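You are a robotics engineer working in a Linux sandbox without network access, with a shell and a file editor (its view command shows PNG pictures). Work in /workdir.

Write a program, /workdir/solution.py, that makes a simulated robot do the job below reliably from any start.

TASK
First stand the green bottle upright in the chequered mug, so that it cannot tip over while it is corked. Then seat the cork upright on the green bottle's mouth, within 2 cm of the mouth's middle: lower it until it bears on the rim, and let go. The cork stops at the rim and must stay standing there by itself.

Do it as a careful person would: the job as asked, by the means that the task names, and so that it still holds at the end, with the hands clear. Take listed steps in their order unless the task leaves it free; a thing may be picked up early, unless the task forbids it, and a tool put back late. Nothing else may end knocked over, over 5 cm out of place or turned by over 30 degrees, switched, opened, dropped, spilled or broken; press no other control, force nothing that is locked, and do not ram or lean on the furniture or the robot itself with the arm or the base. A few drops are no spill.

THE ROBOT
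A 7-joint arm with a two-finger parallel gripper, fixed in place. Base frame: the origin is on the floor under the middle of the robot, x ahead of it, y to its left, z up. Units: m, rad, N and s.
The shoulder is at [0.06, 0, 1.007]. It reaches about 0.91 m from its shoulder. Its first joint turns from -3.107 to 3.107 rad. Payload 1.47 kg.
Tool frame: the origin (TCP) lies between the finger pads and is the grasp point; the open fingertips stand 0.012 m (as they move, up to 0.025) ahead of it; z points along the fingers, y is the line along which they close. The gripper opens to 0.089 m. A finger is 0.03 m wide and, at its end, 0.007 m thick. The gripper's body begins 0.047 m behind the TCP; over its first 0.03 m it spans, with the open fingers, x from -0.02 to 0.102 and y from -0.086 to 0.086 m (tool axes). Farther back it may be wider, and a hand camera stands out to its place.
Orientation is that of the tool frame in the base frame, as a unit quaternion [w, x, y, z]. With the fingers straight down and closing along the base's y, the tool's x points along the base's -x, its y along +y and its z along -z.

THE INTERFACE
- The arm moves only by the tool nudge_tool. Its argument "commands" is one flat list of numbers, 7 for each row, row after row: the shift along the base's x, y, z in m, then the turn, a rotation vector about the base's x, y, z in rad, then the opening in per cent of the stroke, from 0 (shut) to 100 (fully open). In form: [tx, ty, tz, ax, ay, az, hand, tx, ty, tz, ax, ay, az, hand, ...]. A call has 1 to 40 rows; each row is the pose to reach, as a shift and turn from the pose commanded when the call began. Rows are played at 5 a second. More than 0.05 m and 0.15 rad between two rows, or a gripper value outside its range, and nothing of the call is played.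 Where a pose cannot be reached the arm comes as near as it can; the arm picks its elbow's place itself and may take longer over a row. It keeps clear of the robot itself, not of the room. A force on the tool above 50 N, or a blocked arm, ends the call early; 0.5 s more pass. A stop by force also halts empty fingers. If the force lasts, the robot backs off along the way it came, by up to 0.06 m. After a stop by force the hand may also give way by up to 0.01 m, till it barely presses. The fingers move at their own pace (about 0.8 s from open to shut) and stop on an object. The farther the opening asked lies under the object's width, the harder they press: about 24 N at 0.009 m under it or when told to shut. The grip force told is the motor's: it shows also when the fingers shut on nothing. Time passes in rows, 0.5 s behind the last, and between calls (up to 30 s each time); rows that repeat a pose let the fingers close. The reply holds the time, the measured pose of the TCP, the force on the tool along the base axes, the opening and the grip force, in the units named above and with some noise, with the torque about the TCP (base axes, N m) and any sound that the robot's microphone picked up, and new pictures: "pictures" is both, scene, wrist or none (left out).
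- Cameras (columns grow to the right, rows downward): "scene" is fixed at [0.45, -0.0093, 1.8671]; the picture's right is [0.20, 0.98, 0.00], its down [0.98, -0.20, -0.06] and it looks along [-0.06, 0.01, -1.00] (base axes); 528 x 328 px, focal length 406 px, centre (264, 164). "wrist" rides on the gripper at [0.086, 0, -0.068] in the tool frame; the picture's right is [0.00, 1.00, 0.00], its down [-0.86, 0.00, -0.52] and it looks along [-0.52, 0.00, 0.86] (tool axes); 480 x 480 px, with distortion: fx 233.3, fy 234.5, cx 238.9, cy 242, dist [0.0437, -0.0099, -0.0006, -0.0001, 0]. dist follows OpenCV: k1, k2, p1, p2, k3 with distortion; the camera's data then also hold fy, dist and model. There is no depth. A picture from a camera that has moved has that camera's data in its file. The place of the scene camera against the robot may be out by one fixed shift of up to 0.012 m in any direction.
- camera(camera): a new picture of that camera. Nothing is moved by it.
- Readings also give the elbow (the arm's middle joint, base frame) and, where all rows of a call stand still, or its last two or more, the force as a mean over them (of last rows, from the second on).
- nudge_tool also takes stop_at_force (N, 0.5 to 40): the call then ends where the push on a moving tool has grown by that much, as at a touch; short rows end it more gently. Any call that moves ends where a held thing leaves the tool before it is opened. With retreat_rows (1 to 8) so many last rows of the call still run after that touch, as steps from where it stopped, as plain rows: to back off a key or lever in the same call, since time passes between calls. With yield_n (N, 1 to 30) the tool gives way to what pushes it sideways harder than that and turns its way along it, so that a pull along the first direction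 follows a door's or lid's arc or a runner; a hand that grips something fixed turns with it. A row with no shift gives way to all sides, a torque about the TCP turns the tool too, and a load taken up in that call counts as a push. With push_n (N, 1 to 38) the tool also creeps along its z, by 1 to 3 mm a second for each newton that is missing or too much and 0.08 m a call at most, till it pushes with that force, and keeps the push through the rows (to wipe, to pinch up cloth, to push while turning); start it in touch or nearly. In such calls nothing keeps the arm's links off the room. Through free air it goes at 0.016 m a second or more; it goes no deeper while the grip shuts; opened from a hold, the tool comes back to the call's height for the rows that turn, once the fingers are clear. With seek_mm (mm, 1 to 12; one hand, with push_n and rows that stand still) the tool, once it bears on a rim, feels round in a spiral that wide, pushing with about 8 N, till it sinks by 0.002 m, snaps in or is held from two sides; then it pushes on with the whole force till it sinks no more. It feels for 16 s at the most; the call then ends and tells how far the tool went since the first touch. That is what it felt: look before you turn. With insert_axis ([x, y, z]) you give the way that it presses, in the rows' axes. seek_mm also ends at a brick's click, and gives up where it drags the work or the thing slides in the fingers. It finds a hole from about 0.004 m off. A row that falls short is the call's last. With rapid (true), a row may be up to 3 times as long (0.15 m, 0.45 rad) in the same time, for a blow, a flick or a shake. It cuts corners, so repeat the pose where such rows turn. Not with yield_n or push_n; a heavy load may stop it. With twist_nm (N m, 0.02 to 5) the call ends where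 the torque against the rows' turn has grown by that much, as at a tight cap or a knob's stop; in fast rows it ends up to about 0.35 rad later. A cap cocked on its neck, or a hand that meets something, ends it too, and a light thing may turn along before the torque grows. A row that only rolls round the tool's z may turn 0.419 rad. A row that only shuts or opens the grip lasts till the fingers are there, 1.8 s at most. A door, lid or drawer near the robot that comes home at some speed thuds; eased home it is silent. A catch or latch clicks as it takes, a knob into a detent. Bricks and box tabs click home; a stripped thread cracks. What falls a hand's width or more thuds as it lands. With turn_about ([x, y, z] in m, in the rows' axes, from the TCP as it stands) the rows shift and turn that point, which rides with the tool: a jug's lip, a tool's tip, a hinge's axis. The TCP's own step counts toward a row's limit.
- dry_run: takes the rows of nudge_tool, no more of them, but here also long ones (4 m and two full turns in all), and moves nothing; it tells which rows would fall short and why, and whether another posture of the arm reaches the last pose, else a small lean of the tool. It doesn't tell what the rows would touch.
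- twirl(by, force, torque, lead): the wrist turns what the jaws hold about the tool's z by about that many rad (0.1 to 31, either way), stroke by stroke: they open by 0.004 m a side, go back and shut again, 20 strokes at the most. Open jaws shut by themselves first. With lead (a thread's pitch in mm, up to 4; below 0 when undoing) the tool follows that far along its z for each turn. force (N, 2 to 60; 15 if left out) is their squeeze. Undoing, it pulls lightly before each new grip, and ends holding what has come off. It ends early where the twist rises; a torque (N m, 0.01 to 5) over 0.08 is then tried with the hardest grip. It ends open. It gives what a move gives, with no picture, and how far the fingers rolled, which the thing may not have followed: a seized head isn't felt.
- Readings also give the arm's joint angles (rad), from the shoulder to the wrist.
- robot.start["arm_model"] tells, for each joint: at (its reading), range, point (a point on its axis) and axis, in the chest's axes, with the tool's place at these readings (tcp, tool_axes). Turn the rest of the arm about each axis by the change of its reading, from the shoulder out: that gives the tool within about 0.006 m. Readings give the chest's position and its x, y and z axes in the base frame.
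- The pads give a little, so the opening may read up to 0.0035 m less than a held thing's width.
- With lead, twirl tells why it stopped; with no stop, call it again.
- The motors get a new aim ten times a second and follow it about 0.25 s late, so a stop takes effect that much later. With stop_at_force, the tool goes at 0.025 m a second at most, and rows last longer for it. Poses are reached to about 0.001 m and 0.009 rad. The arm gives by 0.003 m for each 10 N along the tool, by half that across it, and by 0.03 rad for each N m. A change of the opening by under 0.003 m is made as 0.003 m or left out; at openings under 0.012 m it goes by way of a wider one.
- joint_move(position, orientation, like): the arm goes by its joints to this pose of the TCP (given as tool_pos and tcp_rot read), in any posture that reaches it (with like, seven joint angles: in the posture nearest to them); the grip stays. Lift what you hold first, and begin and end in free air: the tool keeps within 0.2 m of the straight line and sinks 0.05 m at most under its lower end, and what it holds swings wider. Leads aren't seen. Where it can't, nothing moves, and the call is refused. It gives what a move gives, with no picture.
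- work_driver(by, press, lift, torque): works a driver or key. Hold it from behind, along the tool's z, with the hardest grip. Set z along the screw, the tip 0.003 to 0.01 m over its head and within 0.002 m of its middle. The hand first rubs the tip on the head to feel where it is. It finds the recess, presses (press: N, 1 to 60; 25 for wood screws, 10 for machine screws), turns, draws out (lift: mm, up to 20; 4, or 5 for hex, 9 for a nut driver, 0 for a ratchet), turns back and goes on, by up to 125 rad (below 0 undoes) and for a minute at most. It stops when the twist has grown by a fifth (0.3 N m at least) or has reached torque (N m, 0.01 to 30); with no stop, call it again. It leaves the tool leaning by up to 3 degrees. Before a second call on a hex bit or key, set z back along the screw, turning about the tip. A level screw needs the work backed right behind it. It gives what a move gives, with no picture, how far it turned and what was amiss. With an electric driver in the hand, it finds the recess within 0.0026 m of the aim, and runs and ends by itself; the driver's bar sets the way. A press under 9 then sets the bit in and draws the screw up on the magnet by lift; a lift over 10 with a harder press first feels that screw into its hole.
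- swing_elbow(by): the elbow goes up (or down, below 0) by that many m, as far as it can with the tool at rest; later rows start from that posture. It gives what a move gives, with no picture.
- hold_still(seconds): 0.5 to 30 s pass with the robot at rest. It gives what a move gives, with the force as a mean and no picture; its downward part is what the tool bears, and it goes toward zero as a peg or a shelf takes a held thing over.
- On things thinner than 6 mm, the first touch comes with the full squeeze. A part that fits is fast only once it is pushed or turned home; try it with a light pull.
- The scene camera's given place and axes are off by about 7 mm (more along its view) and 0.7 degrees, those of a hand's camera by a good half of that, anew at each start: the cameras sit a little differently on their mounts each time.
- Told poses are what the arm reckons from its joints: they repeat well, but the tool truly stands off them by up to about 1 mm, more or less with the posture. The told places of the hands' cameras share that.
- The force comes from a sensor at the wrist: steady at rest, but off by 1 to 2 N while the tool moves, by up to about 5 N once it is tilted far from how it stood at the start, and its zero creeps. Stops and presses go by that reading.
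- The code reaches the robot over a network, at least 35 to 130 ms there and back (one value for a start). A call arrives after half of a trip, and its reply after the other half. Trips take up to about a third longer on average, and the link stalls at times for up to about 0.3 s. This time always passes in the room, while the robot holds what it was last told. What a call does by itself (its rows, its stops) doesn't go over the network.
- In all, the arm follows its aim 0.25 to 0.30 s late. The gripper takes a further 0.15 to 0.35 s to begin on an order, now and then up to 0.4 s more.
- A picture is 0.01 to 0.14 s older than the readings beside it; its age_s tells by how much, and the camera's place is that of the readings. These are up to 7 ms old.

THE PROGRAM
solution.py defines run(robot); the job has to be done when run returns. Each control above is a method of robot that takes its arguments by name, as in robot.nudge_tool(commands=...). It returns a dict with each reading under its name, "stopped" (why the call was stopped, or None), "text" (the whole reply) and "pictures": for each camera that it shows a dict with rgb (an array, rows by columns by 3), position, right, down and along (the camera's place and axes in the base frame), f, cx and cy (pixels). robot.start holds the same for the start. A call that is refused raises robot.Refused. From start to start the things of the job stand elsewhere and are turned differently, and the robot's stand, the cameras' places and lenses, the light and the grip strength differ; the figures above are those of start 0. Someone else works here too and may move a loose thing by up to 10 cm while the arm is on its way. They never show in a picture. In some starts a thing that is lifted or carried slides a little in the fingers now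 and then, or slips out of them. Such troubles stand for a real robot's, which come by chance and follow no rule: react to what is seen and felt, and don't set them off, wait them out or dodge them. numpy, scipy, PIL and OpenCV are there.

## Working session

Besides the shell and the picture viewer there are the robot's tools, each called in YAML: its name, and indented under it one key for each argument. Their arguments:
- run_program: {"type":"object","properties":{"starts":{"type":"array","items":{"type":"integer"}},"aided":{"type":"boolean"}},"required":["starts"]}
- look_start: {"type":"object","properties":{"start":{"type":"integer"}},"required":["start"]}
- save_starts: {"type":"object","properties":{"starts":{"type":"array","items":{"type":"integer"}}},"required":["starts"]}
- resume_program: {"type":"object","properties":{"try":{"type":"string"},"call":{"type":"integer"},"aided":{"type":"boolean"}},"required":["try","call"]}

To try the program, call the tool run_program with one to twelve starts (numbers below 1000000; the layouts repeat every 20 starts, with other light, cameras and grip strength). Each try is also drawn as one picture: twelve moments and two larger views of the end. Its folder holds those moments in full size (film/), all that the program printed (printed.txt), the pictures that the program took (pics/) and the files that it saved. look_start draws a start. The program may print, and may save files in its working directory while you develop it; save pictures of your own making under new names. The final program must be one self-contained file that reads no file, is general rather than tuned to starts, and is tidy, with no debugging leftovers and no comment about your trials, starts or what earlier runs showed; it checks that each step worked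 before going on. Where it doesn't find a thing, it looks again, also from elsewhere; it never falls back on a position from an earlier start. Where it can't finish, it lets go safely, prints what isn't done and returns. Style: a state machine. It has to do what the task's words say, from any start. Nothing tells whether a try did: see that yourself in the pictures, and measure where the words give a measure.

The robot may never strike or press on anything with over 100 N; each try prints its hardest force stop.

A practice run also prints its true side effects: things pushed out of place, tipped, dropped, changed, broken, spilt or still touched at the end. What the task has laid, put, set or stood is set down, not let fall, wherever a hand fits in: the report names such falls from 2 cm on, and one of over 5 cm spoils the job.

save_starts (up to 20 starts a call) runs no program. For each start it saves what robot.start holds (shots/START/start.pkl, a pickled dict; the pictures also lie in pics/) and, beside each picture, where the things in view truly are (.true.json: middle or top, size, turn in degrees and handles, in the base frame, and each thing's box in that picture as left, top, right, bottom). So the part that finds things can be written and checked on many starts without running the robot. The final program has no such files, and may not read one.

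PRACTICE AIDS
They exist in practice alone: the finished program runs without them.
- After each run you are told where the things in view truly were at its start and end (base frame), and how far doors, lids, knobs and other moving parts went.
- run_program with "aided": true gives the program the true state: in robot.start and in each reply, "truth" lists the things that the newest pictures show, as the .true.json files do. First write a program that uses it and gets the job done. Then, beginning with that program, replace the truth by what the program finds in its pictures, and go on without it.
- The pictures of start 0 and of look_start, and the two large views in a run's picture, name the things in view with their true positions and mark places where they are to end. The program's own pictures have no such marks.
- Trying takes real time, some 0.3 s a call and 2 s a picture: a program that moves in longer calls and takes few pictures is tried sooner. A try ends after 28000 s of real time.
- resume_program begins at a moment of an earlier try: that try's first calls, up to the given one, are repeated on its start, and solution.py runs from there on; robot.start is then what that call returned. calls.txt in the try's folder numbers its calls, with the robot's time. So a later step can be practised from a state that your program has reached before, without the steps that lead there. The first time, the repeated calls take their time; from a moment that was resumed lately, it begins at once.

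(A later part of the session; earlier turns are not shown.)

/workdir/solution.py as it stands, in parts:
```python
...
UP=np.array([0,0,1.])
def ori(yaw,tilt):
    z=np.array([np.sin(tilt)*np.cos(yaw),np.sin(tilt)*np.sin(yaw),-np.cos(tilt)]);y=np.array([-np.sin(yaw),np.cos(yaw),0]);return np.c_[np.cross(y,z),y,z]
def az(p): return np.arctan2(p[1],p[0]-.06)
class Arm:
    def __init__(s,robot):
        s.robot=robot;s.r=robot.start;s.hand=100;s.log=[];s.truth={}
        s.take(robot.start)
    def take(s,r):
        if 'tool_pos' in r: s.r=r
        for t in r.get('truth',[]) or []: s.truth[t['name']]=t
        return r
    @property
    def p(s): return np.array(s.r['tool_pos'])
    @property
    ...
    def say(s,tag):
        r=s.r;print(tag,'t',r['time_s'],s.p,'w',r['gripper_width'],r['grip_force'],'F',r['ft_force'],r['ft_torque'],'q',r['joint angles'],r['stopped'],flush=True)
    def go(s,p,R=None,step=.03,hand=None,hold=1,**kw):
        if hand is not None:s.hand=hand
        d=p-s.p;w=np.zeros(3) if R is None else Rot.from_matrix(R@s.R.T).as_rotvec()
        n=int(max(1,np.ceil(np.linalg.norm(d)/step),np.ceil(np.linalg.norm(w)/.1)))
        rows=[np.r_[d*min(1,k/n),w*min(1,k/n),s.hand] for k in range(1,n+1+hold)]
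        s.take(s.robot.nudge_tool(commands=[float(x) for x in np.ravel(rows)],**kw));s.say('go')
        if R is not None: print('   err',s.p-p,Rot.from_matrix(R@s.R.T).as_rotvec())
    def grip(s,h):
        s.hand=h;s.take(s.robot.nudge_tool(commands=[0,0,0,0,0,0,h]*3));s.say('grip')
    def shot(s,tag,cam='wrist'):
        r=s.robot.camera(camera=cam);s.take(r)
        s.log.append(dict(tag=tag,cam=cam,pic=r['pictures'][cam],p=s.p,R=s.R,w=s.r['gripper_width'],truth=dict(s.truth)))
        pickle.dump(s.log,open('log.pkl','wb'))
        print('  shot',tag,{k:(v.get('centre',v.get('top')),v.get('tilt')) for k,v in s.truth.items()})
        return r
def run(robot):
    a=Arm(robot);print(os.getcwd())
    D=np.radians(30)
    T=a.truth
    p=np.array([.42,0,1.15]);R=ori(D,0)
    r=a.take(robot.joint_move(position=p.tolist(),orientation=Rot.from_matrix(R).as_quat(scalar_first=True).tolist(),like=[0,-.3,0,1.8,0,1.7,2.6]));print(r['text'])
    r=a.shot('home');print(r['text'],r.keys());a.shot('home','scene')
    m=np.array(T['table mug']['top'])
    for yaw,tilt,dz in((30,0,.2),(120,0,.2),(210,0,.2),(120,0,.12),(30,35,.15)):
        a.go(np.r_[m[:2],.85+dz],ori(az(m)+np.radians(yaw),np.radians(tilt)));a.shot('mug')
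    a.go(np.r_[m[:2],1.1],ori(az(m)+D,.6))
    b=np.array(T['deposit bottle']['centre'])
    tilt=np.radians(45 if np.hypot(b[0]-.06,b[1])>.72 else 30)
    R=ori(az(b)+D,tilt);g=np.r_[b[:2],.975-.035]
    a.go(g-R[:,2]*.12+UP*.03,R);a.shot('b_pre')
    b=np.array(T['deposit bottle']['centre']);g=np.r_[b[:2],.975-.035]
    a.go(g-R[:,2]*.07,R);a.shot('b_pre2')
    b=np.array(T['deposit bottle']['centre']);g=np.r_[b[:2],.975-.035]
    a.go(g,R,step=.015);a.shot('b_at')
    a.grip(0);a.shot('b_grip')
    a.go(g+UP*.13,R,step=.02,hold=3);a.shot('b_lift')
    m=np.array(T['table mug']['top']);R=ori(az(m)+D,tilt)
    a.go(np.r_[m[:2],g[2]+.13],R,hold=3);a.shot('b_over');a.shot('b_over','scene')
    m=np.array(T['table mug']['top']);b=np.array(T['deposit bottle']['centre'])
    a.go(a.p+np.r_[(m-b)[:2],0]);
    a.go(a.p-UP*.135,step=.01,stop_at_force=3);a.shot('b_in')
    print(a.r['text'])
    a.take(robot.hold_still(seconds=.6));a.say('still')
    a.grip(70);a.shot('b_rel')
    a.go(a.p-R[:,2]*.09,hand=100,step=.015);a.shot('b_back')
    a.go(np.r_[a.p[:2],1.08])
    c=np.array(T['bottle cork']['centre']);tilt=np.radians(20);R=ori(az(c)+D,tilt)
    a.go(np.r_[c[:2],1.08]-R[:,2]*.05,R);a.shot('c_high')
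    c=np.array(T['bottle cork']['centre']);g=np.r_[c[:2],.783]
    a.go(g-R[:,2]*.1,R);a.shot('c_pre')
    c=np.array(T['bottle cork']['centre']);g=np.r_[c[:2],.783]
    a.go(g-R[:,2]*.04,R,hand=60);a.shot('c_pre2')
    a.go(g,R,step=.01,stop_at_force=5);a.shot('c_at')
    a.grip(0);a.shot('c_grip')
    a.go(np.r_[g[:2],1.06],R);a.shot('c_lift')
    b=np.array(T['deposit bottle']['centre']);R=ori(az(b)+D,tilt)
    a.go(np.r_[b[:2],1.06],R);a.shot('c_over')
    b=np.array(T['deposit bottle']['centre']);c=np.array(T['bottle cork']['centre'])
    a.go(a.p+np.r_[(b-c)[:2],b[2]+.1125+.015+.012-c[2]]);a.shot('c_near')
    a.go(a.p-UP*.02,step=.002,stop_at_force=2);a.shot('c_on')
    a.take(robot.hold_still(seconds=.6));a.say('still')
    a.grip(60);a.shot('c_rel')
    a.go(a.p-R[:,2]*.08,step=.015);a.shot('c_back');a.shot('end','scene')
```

```bash
cd /workdir/runs/002_start0; ls . film | head -40; grep -v shot printed.txt | cut -c1-190 | head -110; grep shot printed.txt | sed "s/'table mug.*'bottle cork/cork/; s/'chequered.*//" | cut -c1-130
```

```text
.:
calls.txt
film
film.png
log.pkl
pics
printed.txt
solution.py

film:
00_0s.png
01_6s.png
02_13s.png
03_21s.png
04_33s.png
05_41s.png
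06_48s.png
07_54s.png
08_67s.png
09_73s.png
10_83s.png
11_83s.png
/workdir/runs/002_start0
time_s: 6.3
tool_pos: [0.4198, -0.0001, 1.1501]
tcp_rot: [0.001, -0.261, 0.965, 0.0]
ft_force: [0.2, -0.1, 0.0]
ft_torque: [0.01, 0.04, 0.0]
gripper_width: 0.0888
grip_force: 0.0
joint angles: [-0.098, -0.363, 0.075, 1.874, 0.024, 1.627, 2.588]
elbow: [0.006, 0.009, 1.3001]
chest position: [0.0, -0.0001, 1.0071]
chest axes: [[1.0, 0.0, 0.0], [0.0, 1.0, 0.0], [0.0, 0.0, 1.0]]
taken dict_keys(['stopped', 'text', 'taken', 'truth', 'pictures'])
go t 9.2 [0.6306 0.1098 1.05  ] w 0.0888 0.1 F [-0.1, -0.1, 0.0] [0.01, -0.01, 0.0] q [0.038, 0.377, 0.202, 1.319, -0.073, 1.45, 2.669] None
   err [ 0.0006 -0.0002  0.    ] [-0.0007  0.0019  0.0056]
go t 13.3 [0.6294 0.1104 1.0502] w 0.0888 0.1 F [0.2, -0.1, 0.2] [0.01, 0.02, -0.01] q [-0.089, 0.387, 0.375, 1.323, -0.143, 1.454, 1.133] None
   err [-0.0006  0.0004  0.0002] [ 0.0035  0.0028 -0.0008]
go t 17.3 [0.6299 0.11   1.0498] w 0.0888 0.0 F [0.0, -0.1, 0.2] [0.03, -0.02, 0.0] q [-0.223, 0.419, 0.564, 1.318, -0.222, 1.468, -0.394] None
   err [-0.0001  0.     -0.0002] [ 0.0019  0.0007 -0.0033]
go t 21.4 [0.6307 0.1101 0.9697] w 0.0888 0.0 F [-0.1, 0.0, 0.2] [-0.01, -0.01, -0.01] q [-0.091, 0.396, 0.347, 1.538, -0.14, 1.232, 1.141] None
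   err [ 0.0007  0.0001 -0.0003] [-0.0008 -0.0018  0.0055]
go t 25.7 [0.6295 0.1098 0.9998] w 0.0888 0.0 F [0.0, 0.2, 0.4] [-0.02, 0.03, -0.03] q [-0.159, 0.052, 0.281, 2.082, 0.609, 0.569, 2.101] None
   err [-0.0005 -0.0002 -0.0002] [-0.0021  0.0001 -0.0001]
go t 27.3 [0.6295 0.1097 1.1004] w 0.0888 0.1 F [0.1, 0.3, 0.2] [-0.03, 0.02, -0.02] q [-0.166, -0.019, 0.257, 1.88, 0.457, 0.829, 2.285] None
   err [-0.0005 -0.0003  0.0004] [ 0.0086 -0.0012  0.0043]
go t 30.1 [0.7557 0.3278 1.0546] w 0.0888 0.1 F [0.0, 0.1, 0.3] [-0.01, 0.02, -0.01] q [0.075, 0.663, 0.415, 1.213, 0.344, 0.702, 2.25] None
   err [ 0.0002  0.0001 -0.0003] [-0.001   0.0027 -0.0034]
go t 31.5 [0.774  0.3581 0.9887] w 0.0888 0.1 F [0.1, 0.3, 0.3] [-0.04, 0.02, -0.01] q [0.152, 0.822, 0.391, 1.133, 0.326, 0.613, 2.241] None
   err [-0.0001  0.0003 -0.0008] [-0.0007  0.002  -0.0025]
go t 33.5 [0.8008 0.4002 0.9409] w 0.0888 0.0 F [-0.2, 0.2, 0.0] [-0.02, -0.01, -0.03] q [0.288, 1.1, 0.328, 0.764, 0.267, 0.675, 2.314] None
   err [0.0008 0.0002 0.0009] [-0.0001 -0.0036  0.0034]
grip t 35.8 [0.8008 0.3999 0.9412] w 0.0304 24.0 F [0.5, -0.4, 1.4] [0.0, 0.02, 0.0] q [0.286, 1.1, 0.328, 0.764, 0.267, 0.675, 2.314] None
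go t 37.4 [0.7979 0.3996 1.0224] w 0.0304 24.0 F [0.2, 0.1, -2.4] [-0.02, 0.03, -0.01] q [0.342, 1.176, 0.302, 0.384, 0.206, 0.956, 2.423] None
   err [-0.0021 -0.0004 -0.0476] [ 0.0005 -0.0016 -0.0016]
go t 41.3 [0.6296 0.1096 1.0705] w 0.0304 24.0 F [0.1, 0.1, -2.3] [-0.01, 0.05, -0.02] q [-0.157, -0.058, 0.244, 2.07, 0.831, 0.614, 1.948] None
   err [-0.0004 -0.0004  0.0005] [-0.0016 -0.002  -0.0008]
go t 42.4 [0.6298 0.1088 1.071 ] w 0.0304 23.8 F [0.1, 0.1, -2.3] [-0.02, 0.05, -0.01] q [-0.159, -0.058, 0.243, 2.07, 0.831, 0.616, 1.946] None
go t 48.2 [0.6296 0.1088 0.9492] w 0.0304 23.7 F [0.5, -0.2, -1.5] [-0.06, 0.04, 0.03] q [-0.124, 0.112, 0.271, 2.182, 1.175, 0.401, 1.55] stopped in row 14: the force on the tool changed by
time_s: 48.2
tool_pos: [0.6296, 0.1088, 0.9492]
tcp_rot: [0.358, -0.323, 0.866, 0.133]
ft_force: [0.5, -0.2, -1.5]
ft_torque: [-0.06, 0.04, 0.03]
gripper_width: 0.0304
grip_force: 23.7
joint angles: [-0.124, 0.112, 0.271, 2.182, 1.175, 0.401, 1.55]
elbow: [0.1441, 0.0042, 1.292]
joints allow a turn about the tool's z of: [1.396, -4.538]
chest position: [0.0, -0.0001, 1.0071]
chest axes: [[1.0, 0.0, 0.0], [0.0, 1.0, 0.0], [0.0, 0.0, 1.0]]
stopped in row 14: the force on the tool changed by as much as was asked; the commanded pose now lies on the row's line, as far along as the tool got
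still t 49.5 [0.6298 0.109  0.9493] w 0.0304 23.5 F [0.3, 0.0, -2.3] [-0.01, 0.06, 0.02] q [-0.126, 0.113, 0.271, 2.18, 1.176, 0.403, 1.548] None
grip t 51.3 [0.6298 0.109  0.9492] w 0.0621 0.0 F [0.1, 0.3, 0.3] [-0.03, 0.03, -0.03] q [-0.126, 0.113, 0.271, 2.18, 1.176, 0.403, 1.548] None
go t 53.5 [0.5816 0.0667 1.013 ] w 0.0888 0.1 F [0.0, 0.1, 0.4] [-0.02, 0.03, -0.02] q [-0.192, -0.155, 0.195, 2.3, 1.031, 0.599, 1.672] None
go t 55.0 [0.5813 0.0662 1.0799] w 0.0888 0.1 F [0.2, 0.1, 0.4] [-0.03, 0.05, -0.01] q [-0.223, -0.23, 0.19, 2.206, 0.878, 0.731, 1.855] None
go t 58.0 [0.5449 0.3848 1.1266] w 0.0888 0.0 F [0.2, -0.1, 0.2] [0.02, 0.03, 0.0] q [0.136, 0.311, 0.59, 1.349, 0.005, 1.223, 2.609] None
   err [ 0.001   0.0008 -0.0004] [-0.0036  0.0003 -0.0001]
go t 60.7 [0.5365 0.3679 0.8772] w 0.0888 0.1 F [0.0, 0.3, 0.1] [-0.02, 0.01, 0.0] q [0.11, 0.417, 0.543, 1.943, -0.024, 0.552, 2.536] None
   err [-0.0014 -0.0001  0.0002] [0.0037 0.0001 0.0015]
go t 62.1 [0.5457 0.3875 0.8204] w 0.0541 0.1 F [0.3, 0.4, 0.1] [-0.04, 0.04, 0.0] q [0.202, 0.572, 0.468, 1.892, -0.089, 0.442, 2.576] None
   err [ 0.0006  0.0003 -0.0002] [-0.0036  0.0003 -0.0001]
go t 64.6 [0.5501 0.4002 0.7836] w 0.0541 0.1 F [0.1, -0.1, 0.1] [0.03, 0.02, -0.01] q [0.251, 0.677, 0.429, 1.838, -0.154, 0.396, 2.623] None
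   err [0.0001 0.0002 0.0006] [ 0.0051 -0.0013 -0.0003]
grip t 66.6 [0.55   0.4001 0.7837] w 0.0 14.9 F [0.1, 0.0, 0.1] [0.01, 0.01, -0.01] q [0.251, 0.677, 0.429, 1.838, -0.154, 0.396, 2.623] None
go t 69.5 [0.5501 0.3998 1.0598] w 0.0 15.0 F [-0.1, 0.5, 0.2] [-0.04, -0.02, -0.02] q [0.178, 0.337, 0.545, 1.503, 0.003, 1.042, 2.602] None
   err [ 0.0001 -0.0002 -0.0002] [-0.0031  0.003   0.0004]
go t 72.6 [0.6312 0.1093 1.0599] w 0.0 15.7 F [0.3, -0.1, 0.3] [0.01, 0.04, 0.0] q [-0.147, 0.126, 0.29, 1.73, 0.183, 1.007, 2.484] None
   err [ 0.0002 -0.0007 -0.0001] [-0.0007 -0.0036 -0.0046]
go t 75.4 [ 0.6836 -0.0859  1.2004] w 0.0 15.0 F [0.3, 0.2, 0.4] [-0.01, 0.04, -0.01] q [-0.325, 0.682, 0.234, 0.466, 0.12, 1.78, 2.306] None
go t 78.5 [ 0.6839 -0.0864  1.1811] w 0.0 15.8 F [0.4, 0.0, 0.5] [-0.02, 0.07, 0.0] q [-0.389, 0.539, 0.279, 0.778, 0.124, 1.616, 2.279] None
still t 79.8 [ 0.684  -0.0863  1.1811] w 0.0 15.5 F [0.3, -0.1, 0.5] [-0.01, 0.05, 0.01] q [-0.389, 0.541, 0.279, 0.778, 0.124, 1.616, 2.279] None
grip t 81.7 [ 0.6839 -0.0863  1.1811] w 0.0531 0.0 F [0.3, 0.0, 0.5] [-0.01, 0.04, 0.0] q [-0.389, 0.541, 0.279, 0.778, 0.124, 1.616, 2.279] None
go t 83.0 [ 0.674  -0.0927  1.2098] w 0.0531 0.0 F [0.2, 0.0, 0.1] [0.0, 0.02, -0.02] q [-0.337, 0.717, 0.278, 0.368, 0.084, 1.845, 2.311] None
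  shot home {'deposit bottle': ([0.5, -0.268, 0.862], 0), cork': ([0.55, 0.4, 0.765], 0), 
  shot home {'deposit bottle': ([0.5, -0.268, 0.862], 0), cork': ([0.55, 0.4, 0.765], 0), 
  shot mug {'deposit bottle': ([0.8, 0.4, 0.862], 0), cork': ([0.55, 0.4, 0.765], 0), 
  shot mug {'deposit bottle': ([0.8, 0.4, 0.862], 0), cork': ([0.55, 0.4, 0.765], 0), 
  shot mug {'deposit bottle': ([0.8, 0.4, 0.862], 0), cork': ([0.55, 0.4, 0.765], 0), 
  shot mug {'deposit bottle': ([0.8, 0.4, 0.862], 0), cork': ([0.55, 0.4, 0.765], 0), 
  shot mug {'deposit bottle': ([0.8, 0.4, 0.862], 0), cork': ([0.55, 0.4, 0.765], 0), 
  shot b_pre {'deposit bottle': ([0.8, 0.4, 0.862], 0), cork': ([0.55, 0.4, 0.765], 0), 
  shot b_pre2 {'deposit bottle': ([0.8, 0.4, 0.862], 0), cork': ([0.55, 0.4, 0.765], 0), 
  shot b_at {'deposit bottle': ([0.8, 0.4, 0.862], 0), cork': ([0.55, 0.4, 0.765], 0), 
  shot b_grip {'deposit bottle': ([0.8, 0.4, 0.863], 0), cork': ([0.55, 0.4, 0.765], 0), 
  shot b_lift {'deposit bottle': ([0.797, 0.4, 0.944], 1), cork': ([0.55, 0.4, 0.765], 0), 
  shot b_over {'deposit bottle': ([0.63, 0.111, 0.992], 1), cork': ([0.55, 0.4, 0.765], 0), 
  shot b_over {'deposit bottle': ([0.63, 0.111, 0.992], 1), cork': ([0.55, 0.4, 0.765], 0), 
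  shot b_in {'deposit bottle': ([0.629, 0.109, 0.871], 1), cork': ([0.55, 0.4, 0.765], 0), 
  shot b_rel {'deposit bottle': ([0.631, 0.11, 0.87], 0), cork': ([0.55, 0.4, 0.765], 0), 
  shot b_back {'deposit bottle': ([0.631, 0.11, 0.87], 0), cork': ([0.55, 0.4, 0.765], 0), 
  shot c_high {'deposit bottle': ([0.631, 0.11, 0.87], 0), cork': ([0.55, 0.4, 0.765], 0), 
  shot c_pre {'deposit bottle': ([0.631, 0.11, 0.87], 0), cork': ([0.55, 0.4, 0.765], 0), 
  shot c_pre2 {'deposit bottle': ([0.631, 0.11, 0.87], 0), cork': ([0.539, 0.45, 0.765], 0), 
  shot c_at {'deposit bottle': ([0.631, 0.11, 0.87], 0), cork': ([0.539, 0.45, 0.765], 0), 
  shot c_grip {'deposit bottle': ([0.631, 0.11, 0.87], 0), cork': ([0.539, 0.45, 0.765], 0), 
  shot c_lift {'deposit bottle': ([0.631, 0.11, 0.87], 0), cork': ([0.539, 0.45, 0.765], 0), 
  shot c_over {'deposit bottle': ([0.631, 0.11, 0.87], 0), cork': ([0.539, 0.45, 0.765], 0), 
  shot c_near {'deposit bottle': ([0.631, 0.11, 0.87], 0), cork': ([0.539, 0.45, 0.765], 0), 
  shot c_on {'deposit bottle': ([0.631, 0.11, 0.87], 0), cork': ([0.539, 0.45, 0.765], 0), 
  shot c_rel {'deposit bottle': ([0.631, 0.11, 0.87], 0), cork': ([0.539, 0.45, 0.765], 0), 
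  shot c_back {'deposit bottle': ([0.631, 0.11, 0.87], 0), cork': ([0.539, 0.45, 0.765], 0), 
  shot end {'deposit bottle': ([0.631, 0.11, 0.87], 0), cork': ([0.539, 0.45, 0.765], 0), 
```

View /workdir/runs/002_start0/film.png

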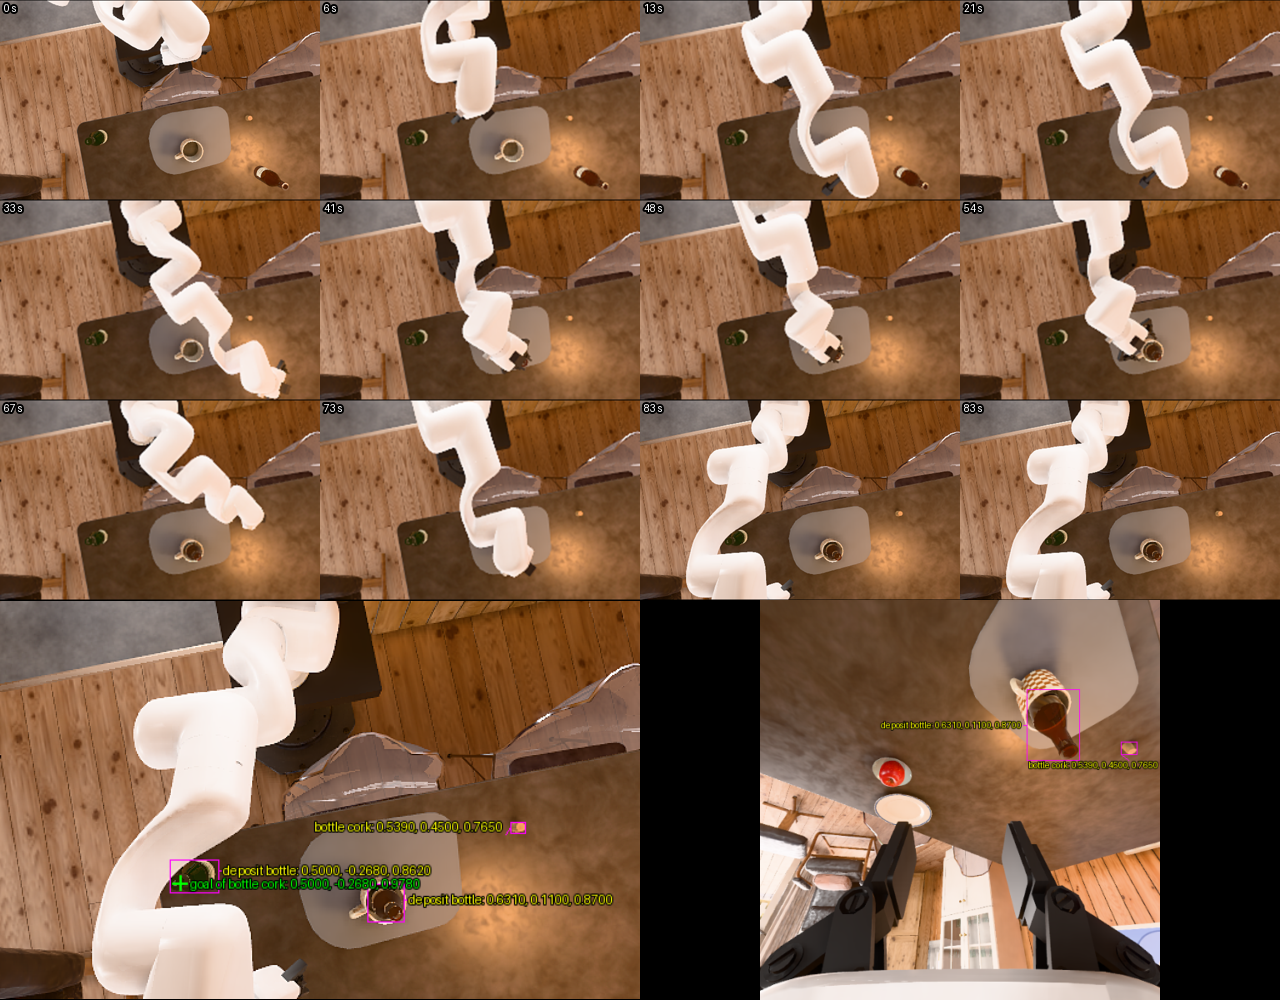

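```bash
cd /workdir; cat > dev/sheet.py <<'E'
import pickle,sys,cv2,numpy as np
L=pickle.load(open(sys.argv[1]+'/log.pkl','rb'))
idx=[int(x) for x in sys.argv[2].split(',')] if len(sys.argv)>2 and sys.argv[2]!='all' else [i for i,e in enumerate(L) if e['cam']=='wrist']
sz=int(sys.argv[3]) if len(sys.argv)>3 else 320
n=1440//sz
ims=[]
for i in idx:
    e=L[i];im=cv2.resize(e['pic']['rgb'][:,:,::-1],(sz,sz),interpolation=cv2.INTER_AREA);cv2.putText(im,f"{i} {e['tag']}",(4,16),0,.55,(0,255,255),2);ims.append(im)
while len(ims)%n: ims.append(ims[0]*0)
cv2.imwrite('/workdir/dev/sheet.png',np.vstack([np.hstack(ims[i:i+n]) for i in range(0,len(ims),n)]))
E
python3 dev/sheet.py runs/002_start0 0,2,5,6,7,8,9,11,12,14,16,17,18,19,20 288; cat runs/002_start0/calls.txt | head -20; ls runs/002_start0/pics | head
```

```text
1 6.3 s joint_move
2 6.4 s camera
3 6.5 s camera
4 9.2 s nudge_tool
5 9.3 s camera
6 13.3 s nudge_tool
7 13.3 s camera
8 17.3 s nudge_tool
9 17.4 s camera
10 21.4 s nudge_tool
11 21.5 s camera
12 25.7 s nudge_tool
13 25.7 s camera
14 27.3 s nudge_tool
15 30.1 s nudge_tool
16 30.1 s camera
17 31.5 s nudge_tool
18 31.6 s camera
19 33.5 s nudge_tool
20 33.6 s camera
000_scene.json
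000_scene.png
000_wrist.json
000_wrist.png
003_wrist.json
003_wrist.png
004_scene.json
004_scene.png
006_wrist.json
006_wrist.png
```

View /workdir/dev/sheet.png

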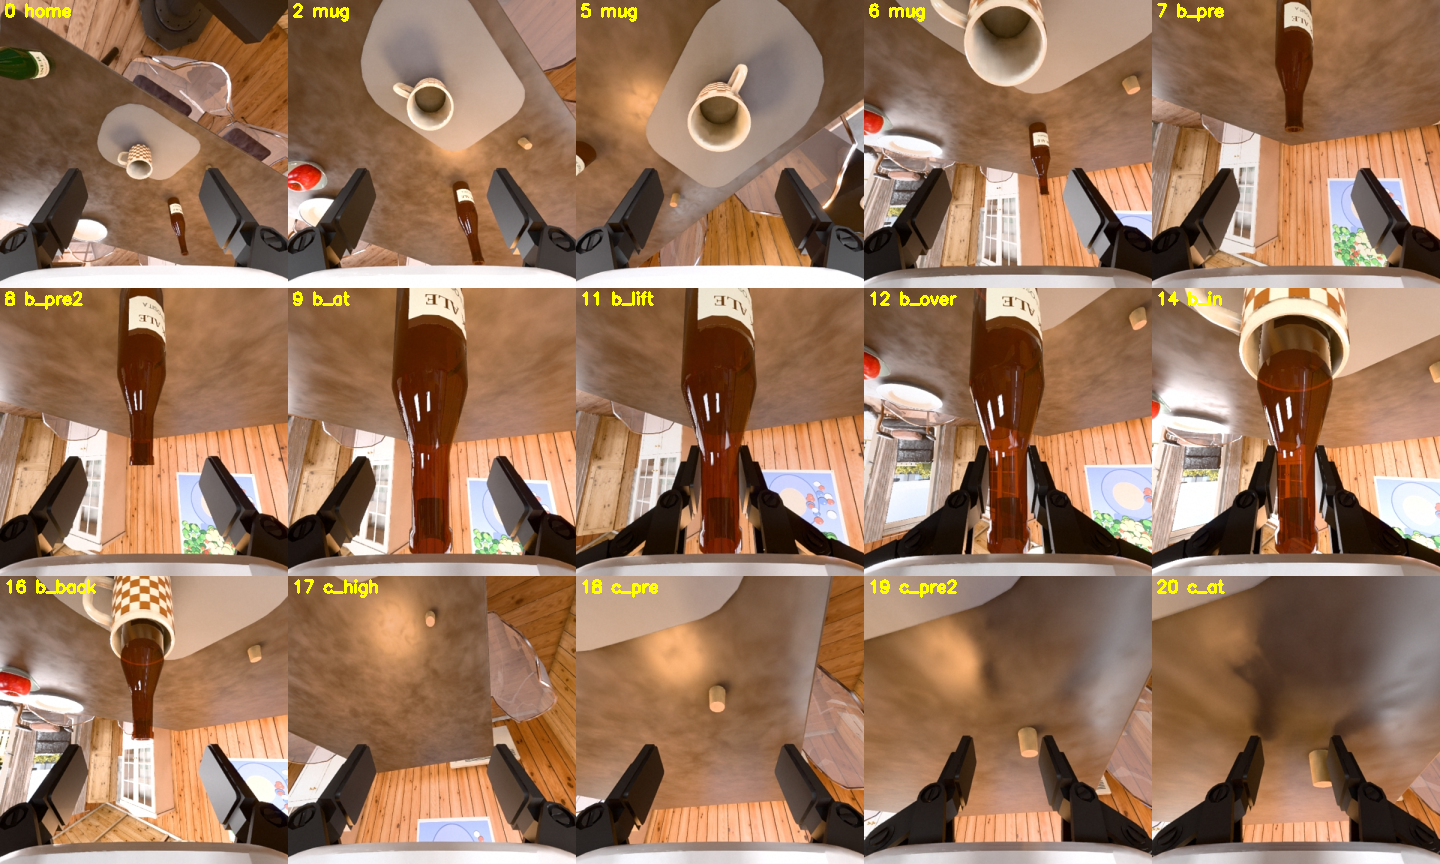

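```bash
cd /workdir; python3 - <<'E'
s=open('solution.py').read()
s=s[:s.index('def run(robot)')]
s=s.replace("for t in r.get('truth',[]) or []: s.truth[t['name']]=t","""for t in r.get('truth',[]) or []:
            n={'deposit bottle':'b','table mug':'m','bottle cork':'c','chequered mug':'M'}.get(t['name'])
            if n=='b' and t['centre'][1]>.26: n='brown'
            if n: s.truth[n]=t""")
s=s.replace("if R is not None: print('   err',s.p-p,Rot.from_matrix(R@s.R.T).as_rotvec())","")
s=s.replace("{k:(v.get('centre',v.get('top')),v.get('tilt')) for k,v in s.truth.items()}","' '.join(f\"{k}{v.get('centre',v.get('top'))}{v.get('tilt','')}\" for k,v in s.truth.items() if k in 'bmc')")
s=s.replace("'q',r['joint angles'],r['stopped']","r['stopped']")
s=s.replace("        s.take(robot.start)\n","        s.take(robot.start)\n        for c in ('scene','wrist'): s.log.append(dict(tag='start',cam=c,pic=robot.start['pictures'][c],p=s.p,R=s.R,w=s.r['gripper_width'],truth=dict(s.truth)))\n")
s+='''
def run(robot):
    a=Arm(robot)
    D=np.radians(28)
    T=a.truth
    P=lambda k:np.array(T[k].get('centre',T[k].get('top')))
    p=np.array([.42,0,1.15]);R=ori(D,0)
    r=a.take(robot.joint_move(position=p.tolist(),orientation=Rot.from_matrix(R).as_quat(scalar_first=True).tolist(),like=[0,-.3,0,1.8,0,1.7,2.6]))
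    a.shot('home')
    print({k:v for k,v in robot.dry_run(commands=[.6,0,0,0,0,0,100]).items()})
    print({k:v for k,v in robot.dry_run(commands=[.1,0,0,0,0,0,100]).items()})
    m=P('m');R=ori(az(m)+D,0)
    a.go(np.r_[m[:2],1.03]+R[:,0]*.03,R);a.shot('mug')
    a.go(a.p+UP*.04)
    b=P('b')
    tilt=np.radians(35 if np.hypot(b[0]-.06,b[1])>.68 else 22)
    R=ori(az(b)+D,tilt);g=np.r_[b[:2],.975-.035]
    a.go(g-R[:,2]*.14+UP*.01,R);a.shot('b_pre')
    for k in range(3):
        b=P('b');g=np.r_[b[:2],.975-.035]
        if np.hypot(b[0]-.06,b[1])>.81: tilt=np.radians(50)
        elif np.hypot(b[0]-.06,b[1])>.68: tilt=np.radians(35)
        R=ori(az(b)+D,tilt)
        a.go(g-R[:,2]*.075,R);a.shot('b_pre2')
        if np.linalg.norm(P('b')-b)>.005: continue
        a.go(g,R,step=.015,stop_at_force=5);a.shot('b_at')
        if np.linalg.norm(P('b')-b)<.005: break
        a.go(g-R[:,2]*.075,R)
    a.grip(0)
    a.go(g+UP*.03,R,step=.015,hold=3);a.shot('b_lift')
    m=P('m');R=ori(az(m)+D,tilt);back=np.r_[R[:2,2],0];back/=np.linalg.norm(back)
    q=np.r_[m[:2],g[2]+.135]
    a.go(a.p+(q-a.p)*[.25,.25,1],hold=3)
    a.go(q-back*.05,R,hold=3);a.shot('b_near')
    if a.r['gripper_width']<.01: a.shot('lost','scene');a.take(robot.hold_still(seconds=3));a.shot('lost','scene');return
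    for k in range(3):
        m=P('m');b=P('b')
        a.go(a.p+np.r_[(m-b)[:2],0],hold=2);a.shot('b_over')
        if np.linalg.norm((P('m')-P('b'))[:2])<.004:break
    a.go(a.p-UP*.045,step=.01,stop_at_force=3);a.shot('b_half')
    a.go(a.p-UP*.1,step=.01,stop_at_force=3);a.shot('b_in')
    a.take(robot.hold_still(seconds=.6));a.say('still')
    a.grip(70)
    a.go(a.p-R[:,2]*.09,hand=100,step=.015);a.shot('b_back')
    a.go(np.r_[a.p[:2],1.08]);a.shot('b_top');a.shot('b_top','scene')
    c=P('c');tilt=np.radians(20);R=ori(az(c)+D,tilt)
    a.go(np.r_[c[:2],1.06]-R[:,2]*.05*[1,1,0],R);a.shot('c_high')
    c=P('c');g=np.r_[c[:2],.785]
    a.go(g-R[:,2]*.12,R);a.shot('c_pre')
    for k in range(3):
        c=P('c');g=np.r_[c[:2],.785]
        a.go(g-R[:,2]*.045,R,hand=70);a.shot('c_pre2')
        if np.linalg.norm(P('c')-c)>.005: continue
        a.go(g,R,step=.01,stop_at_force=5);a.shot('c_at')
        if np.linalg.norm(P('c')-c)<.005: break
        a.go(g-R[:,2]*.045,R)
    a.grip(0)
    a.go(g+UP*.04,R);a.shot('c_lift')
    a.go(np.r_[g[:2],1.06],R)
    b=P('b');R=ori(az(b)+D,tilt)
    a.go(np.r_[b[:2],1.06],R);a.shot('c_over')
    if a.r['gripper_width']<.01: a.shot('lost','scene');a.take(robot.hold_still(seconds=3));a.shot('lost','scene');return
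    b=P('b');c=P('c')
    a.go(a.p+np.r_[(b-c)[:2],b[2]+.1125+.015+.012-c[2]]);a.shot('c_near')
    a.go(a.p-UP*.02,step=.002,stop_at_force=2);a.shot('c_on')
    a.take(robot.hold_still(seconds=.6));a.say('still')
    a.grip(60)
    a.go(a.p-R[:,2]*.06,step=.015);a.shot('c_back')
'''
open('solution.py','w').write(s)
E
cp solution.py dev/probe.py
```

```text
(no output)
```

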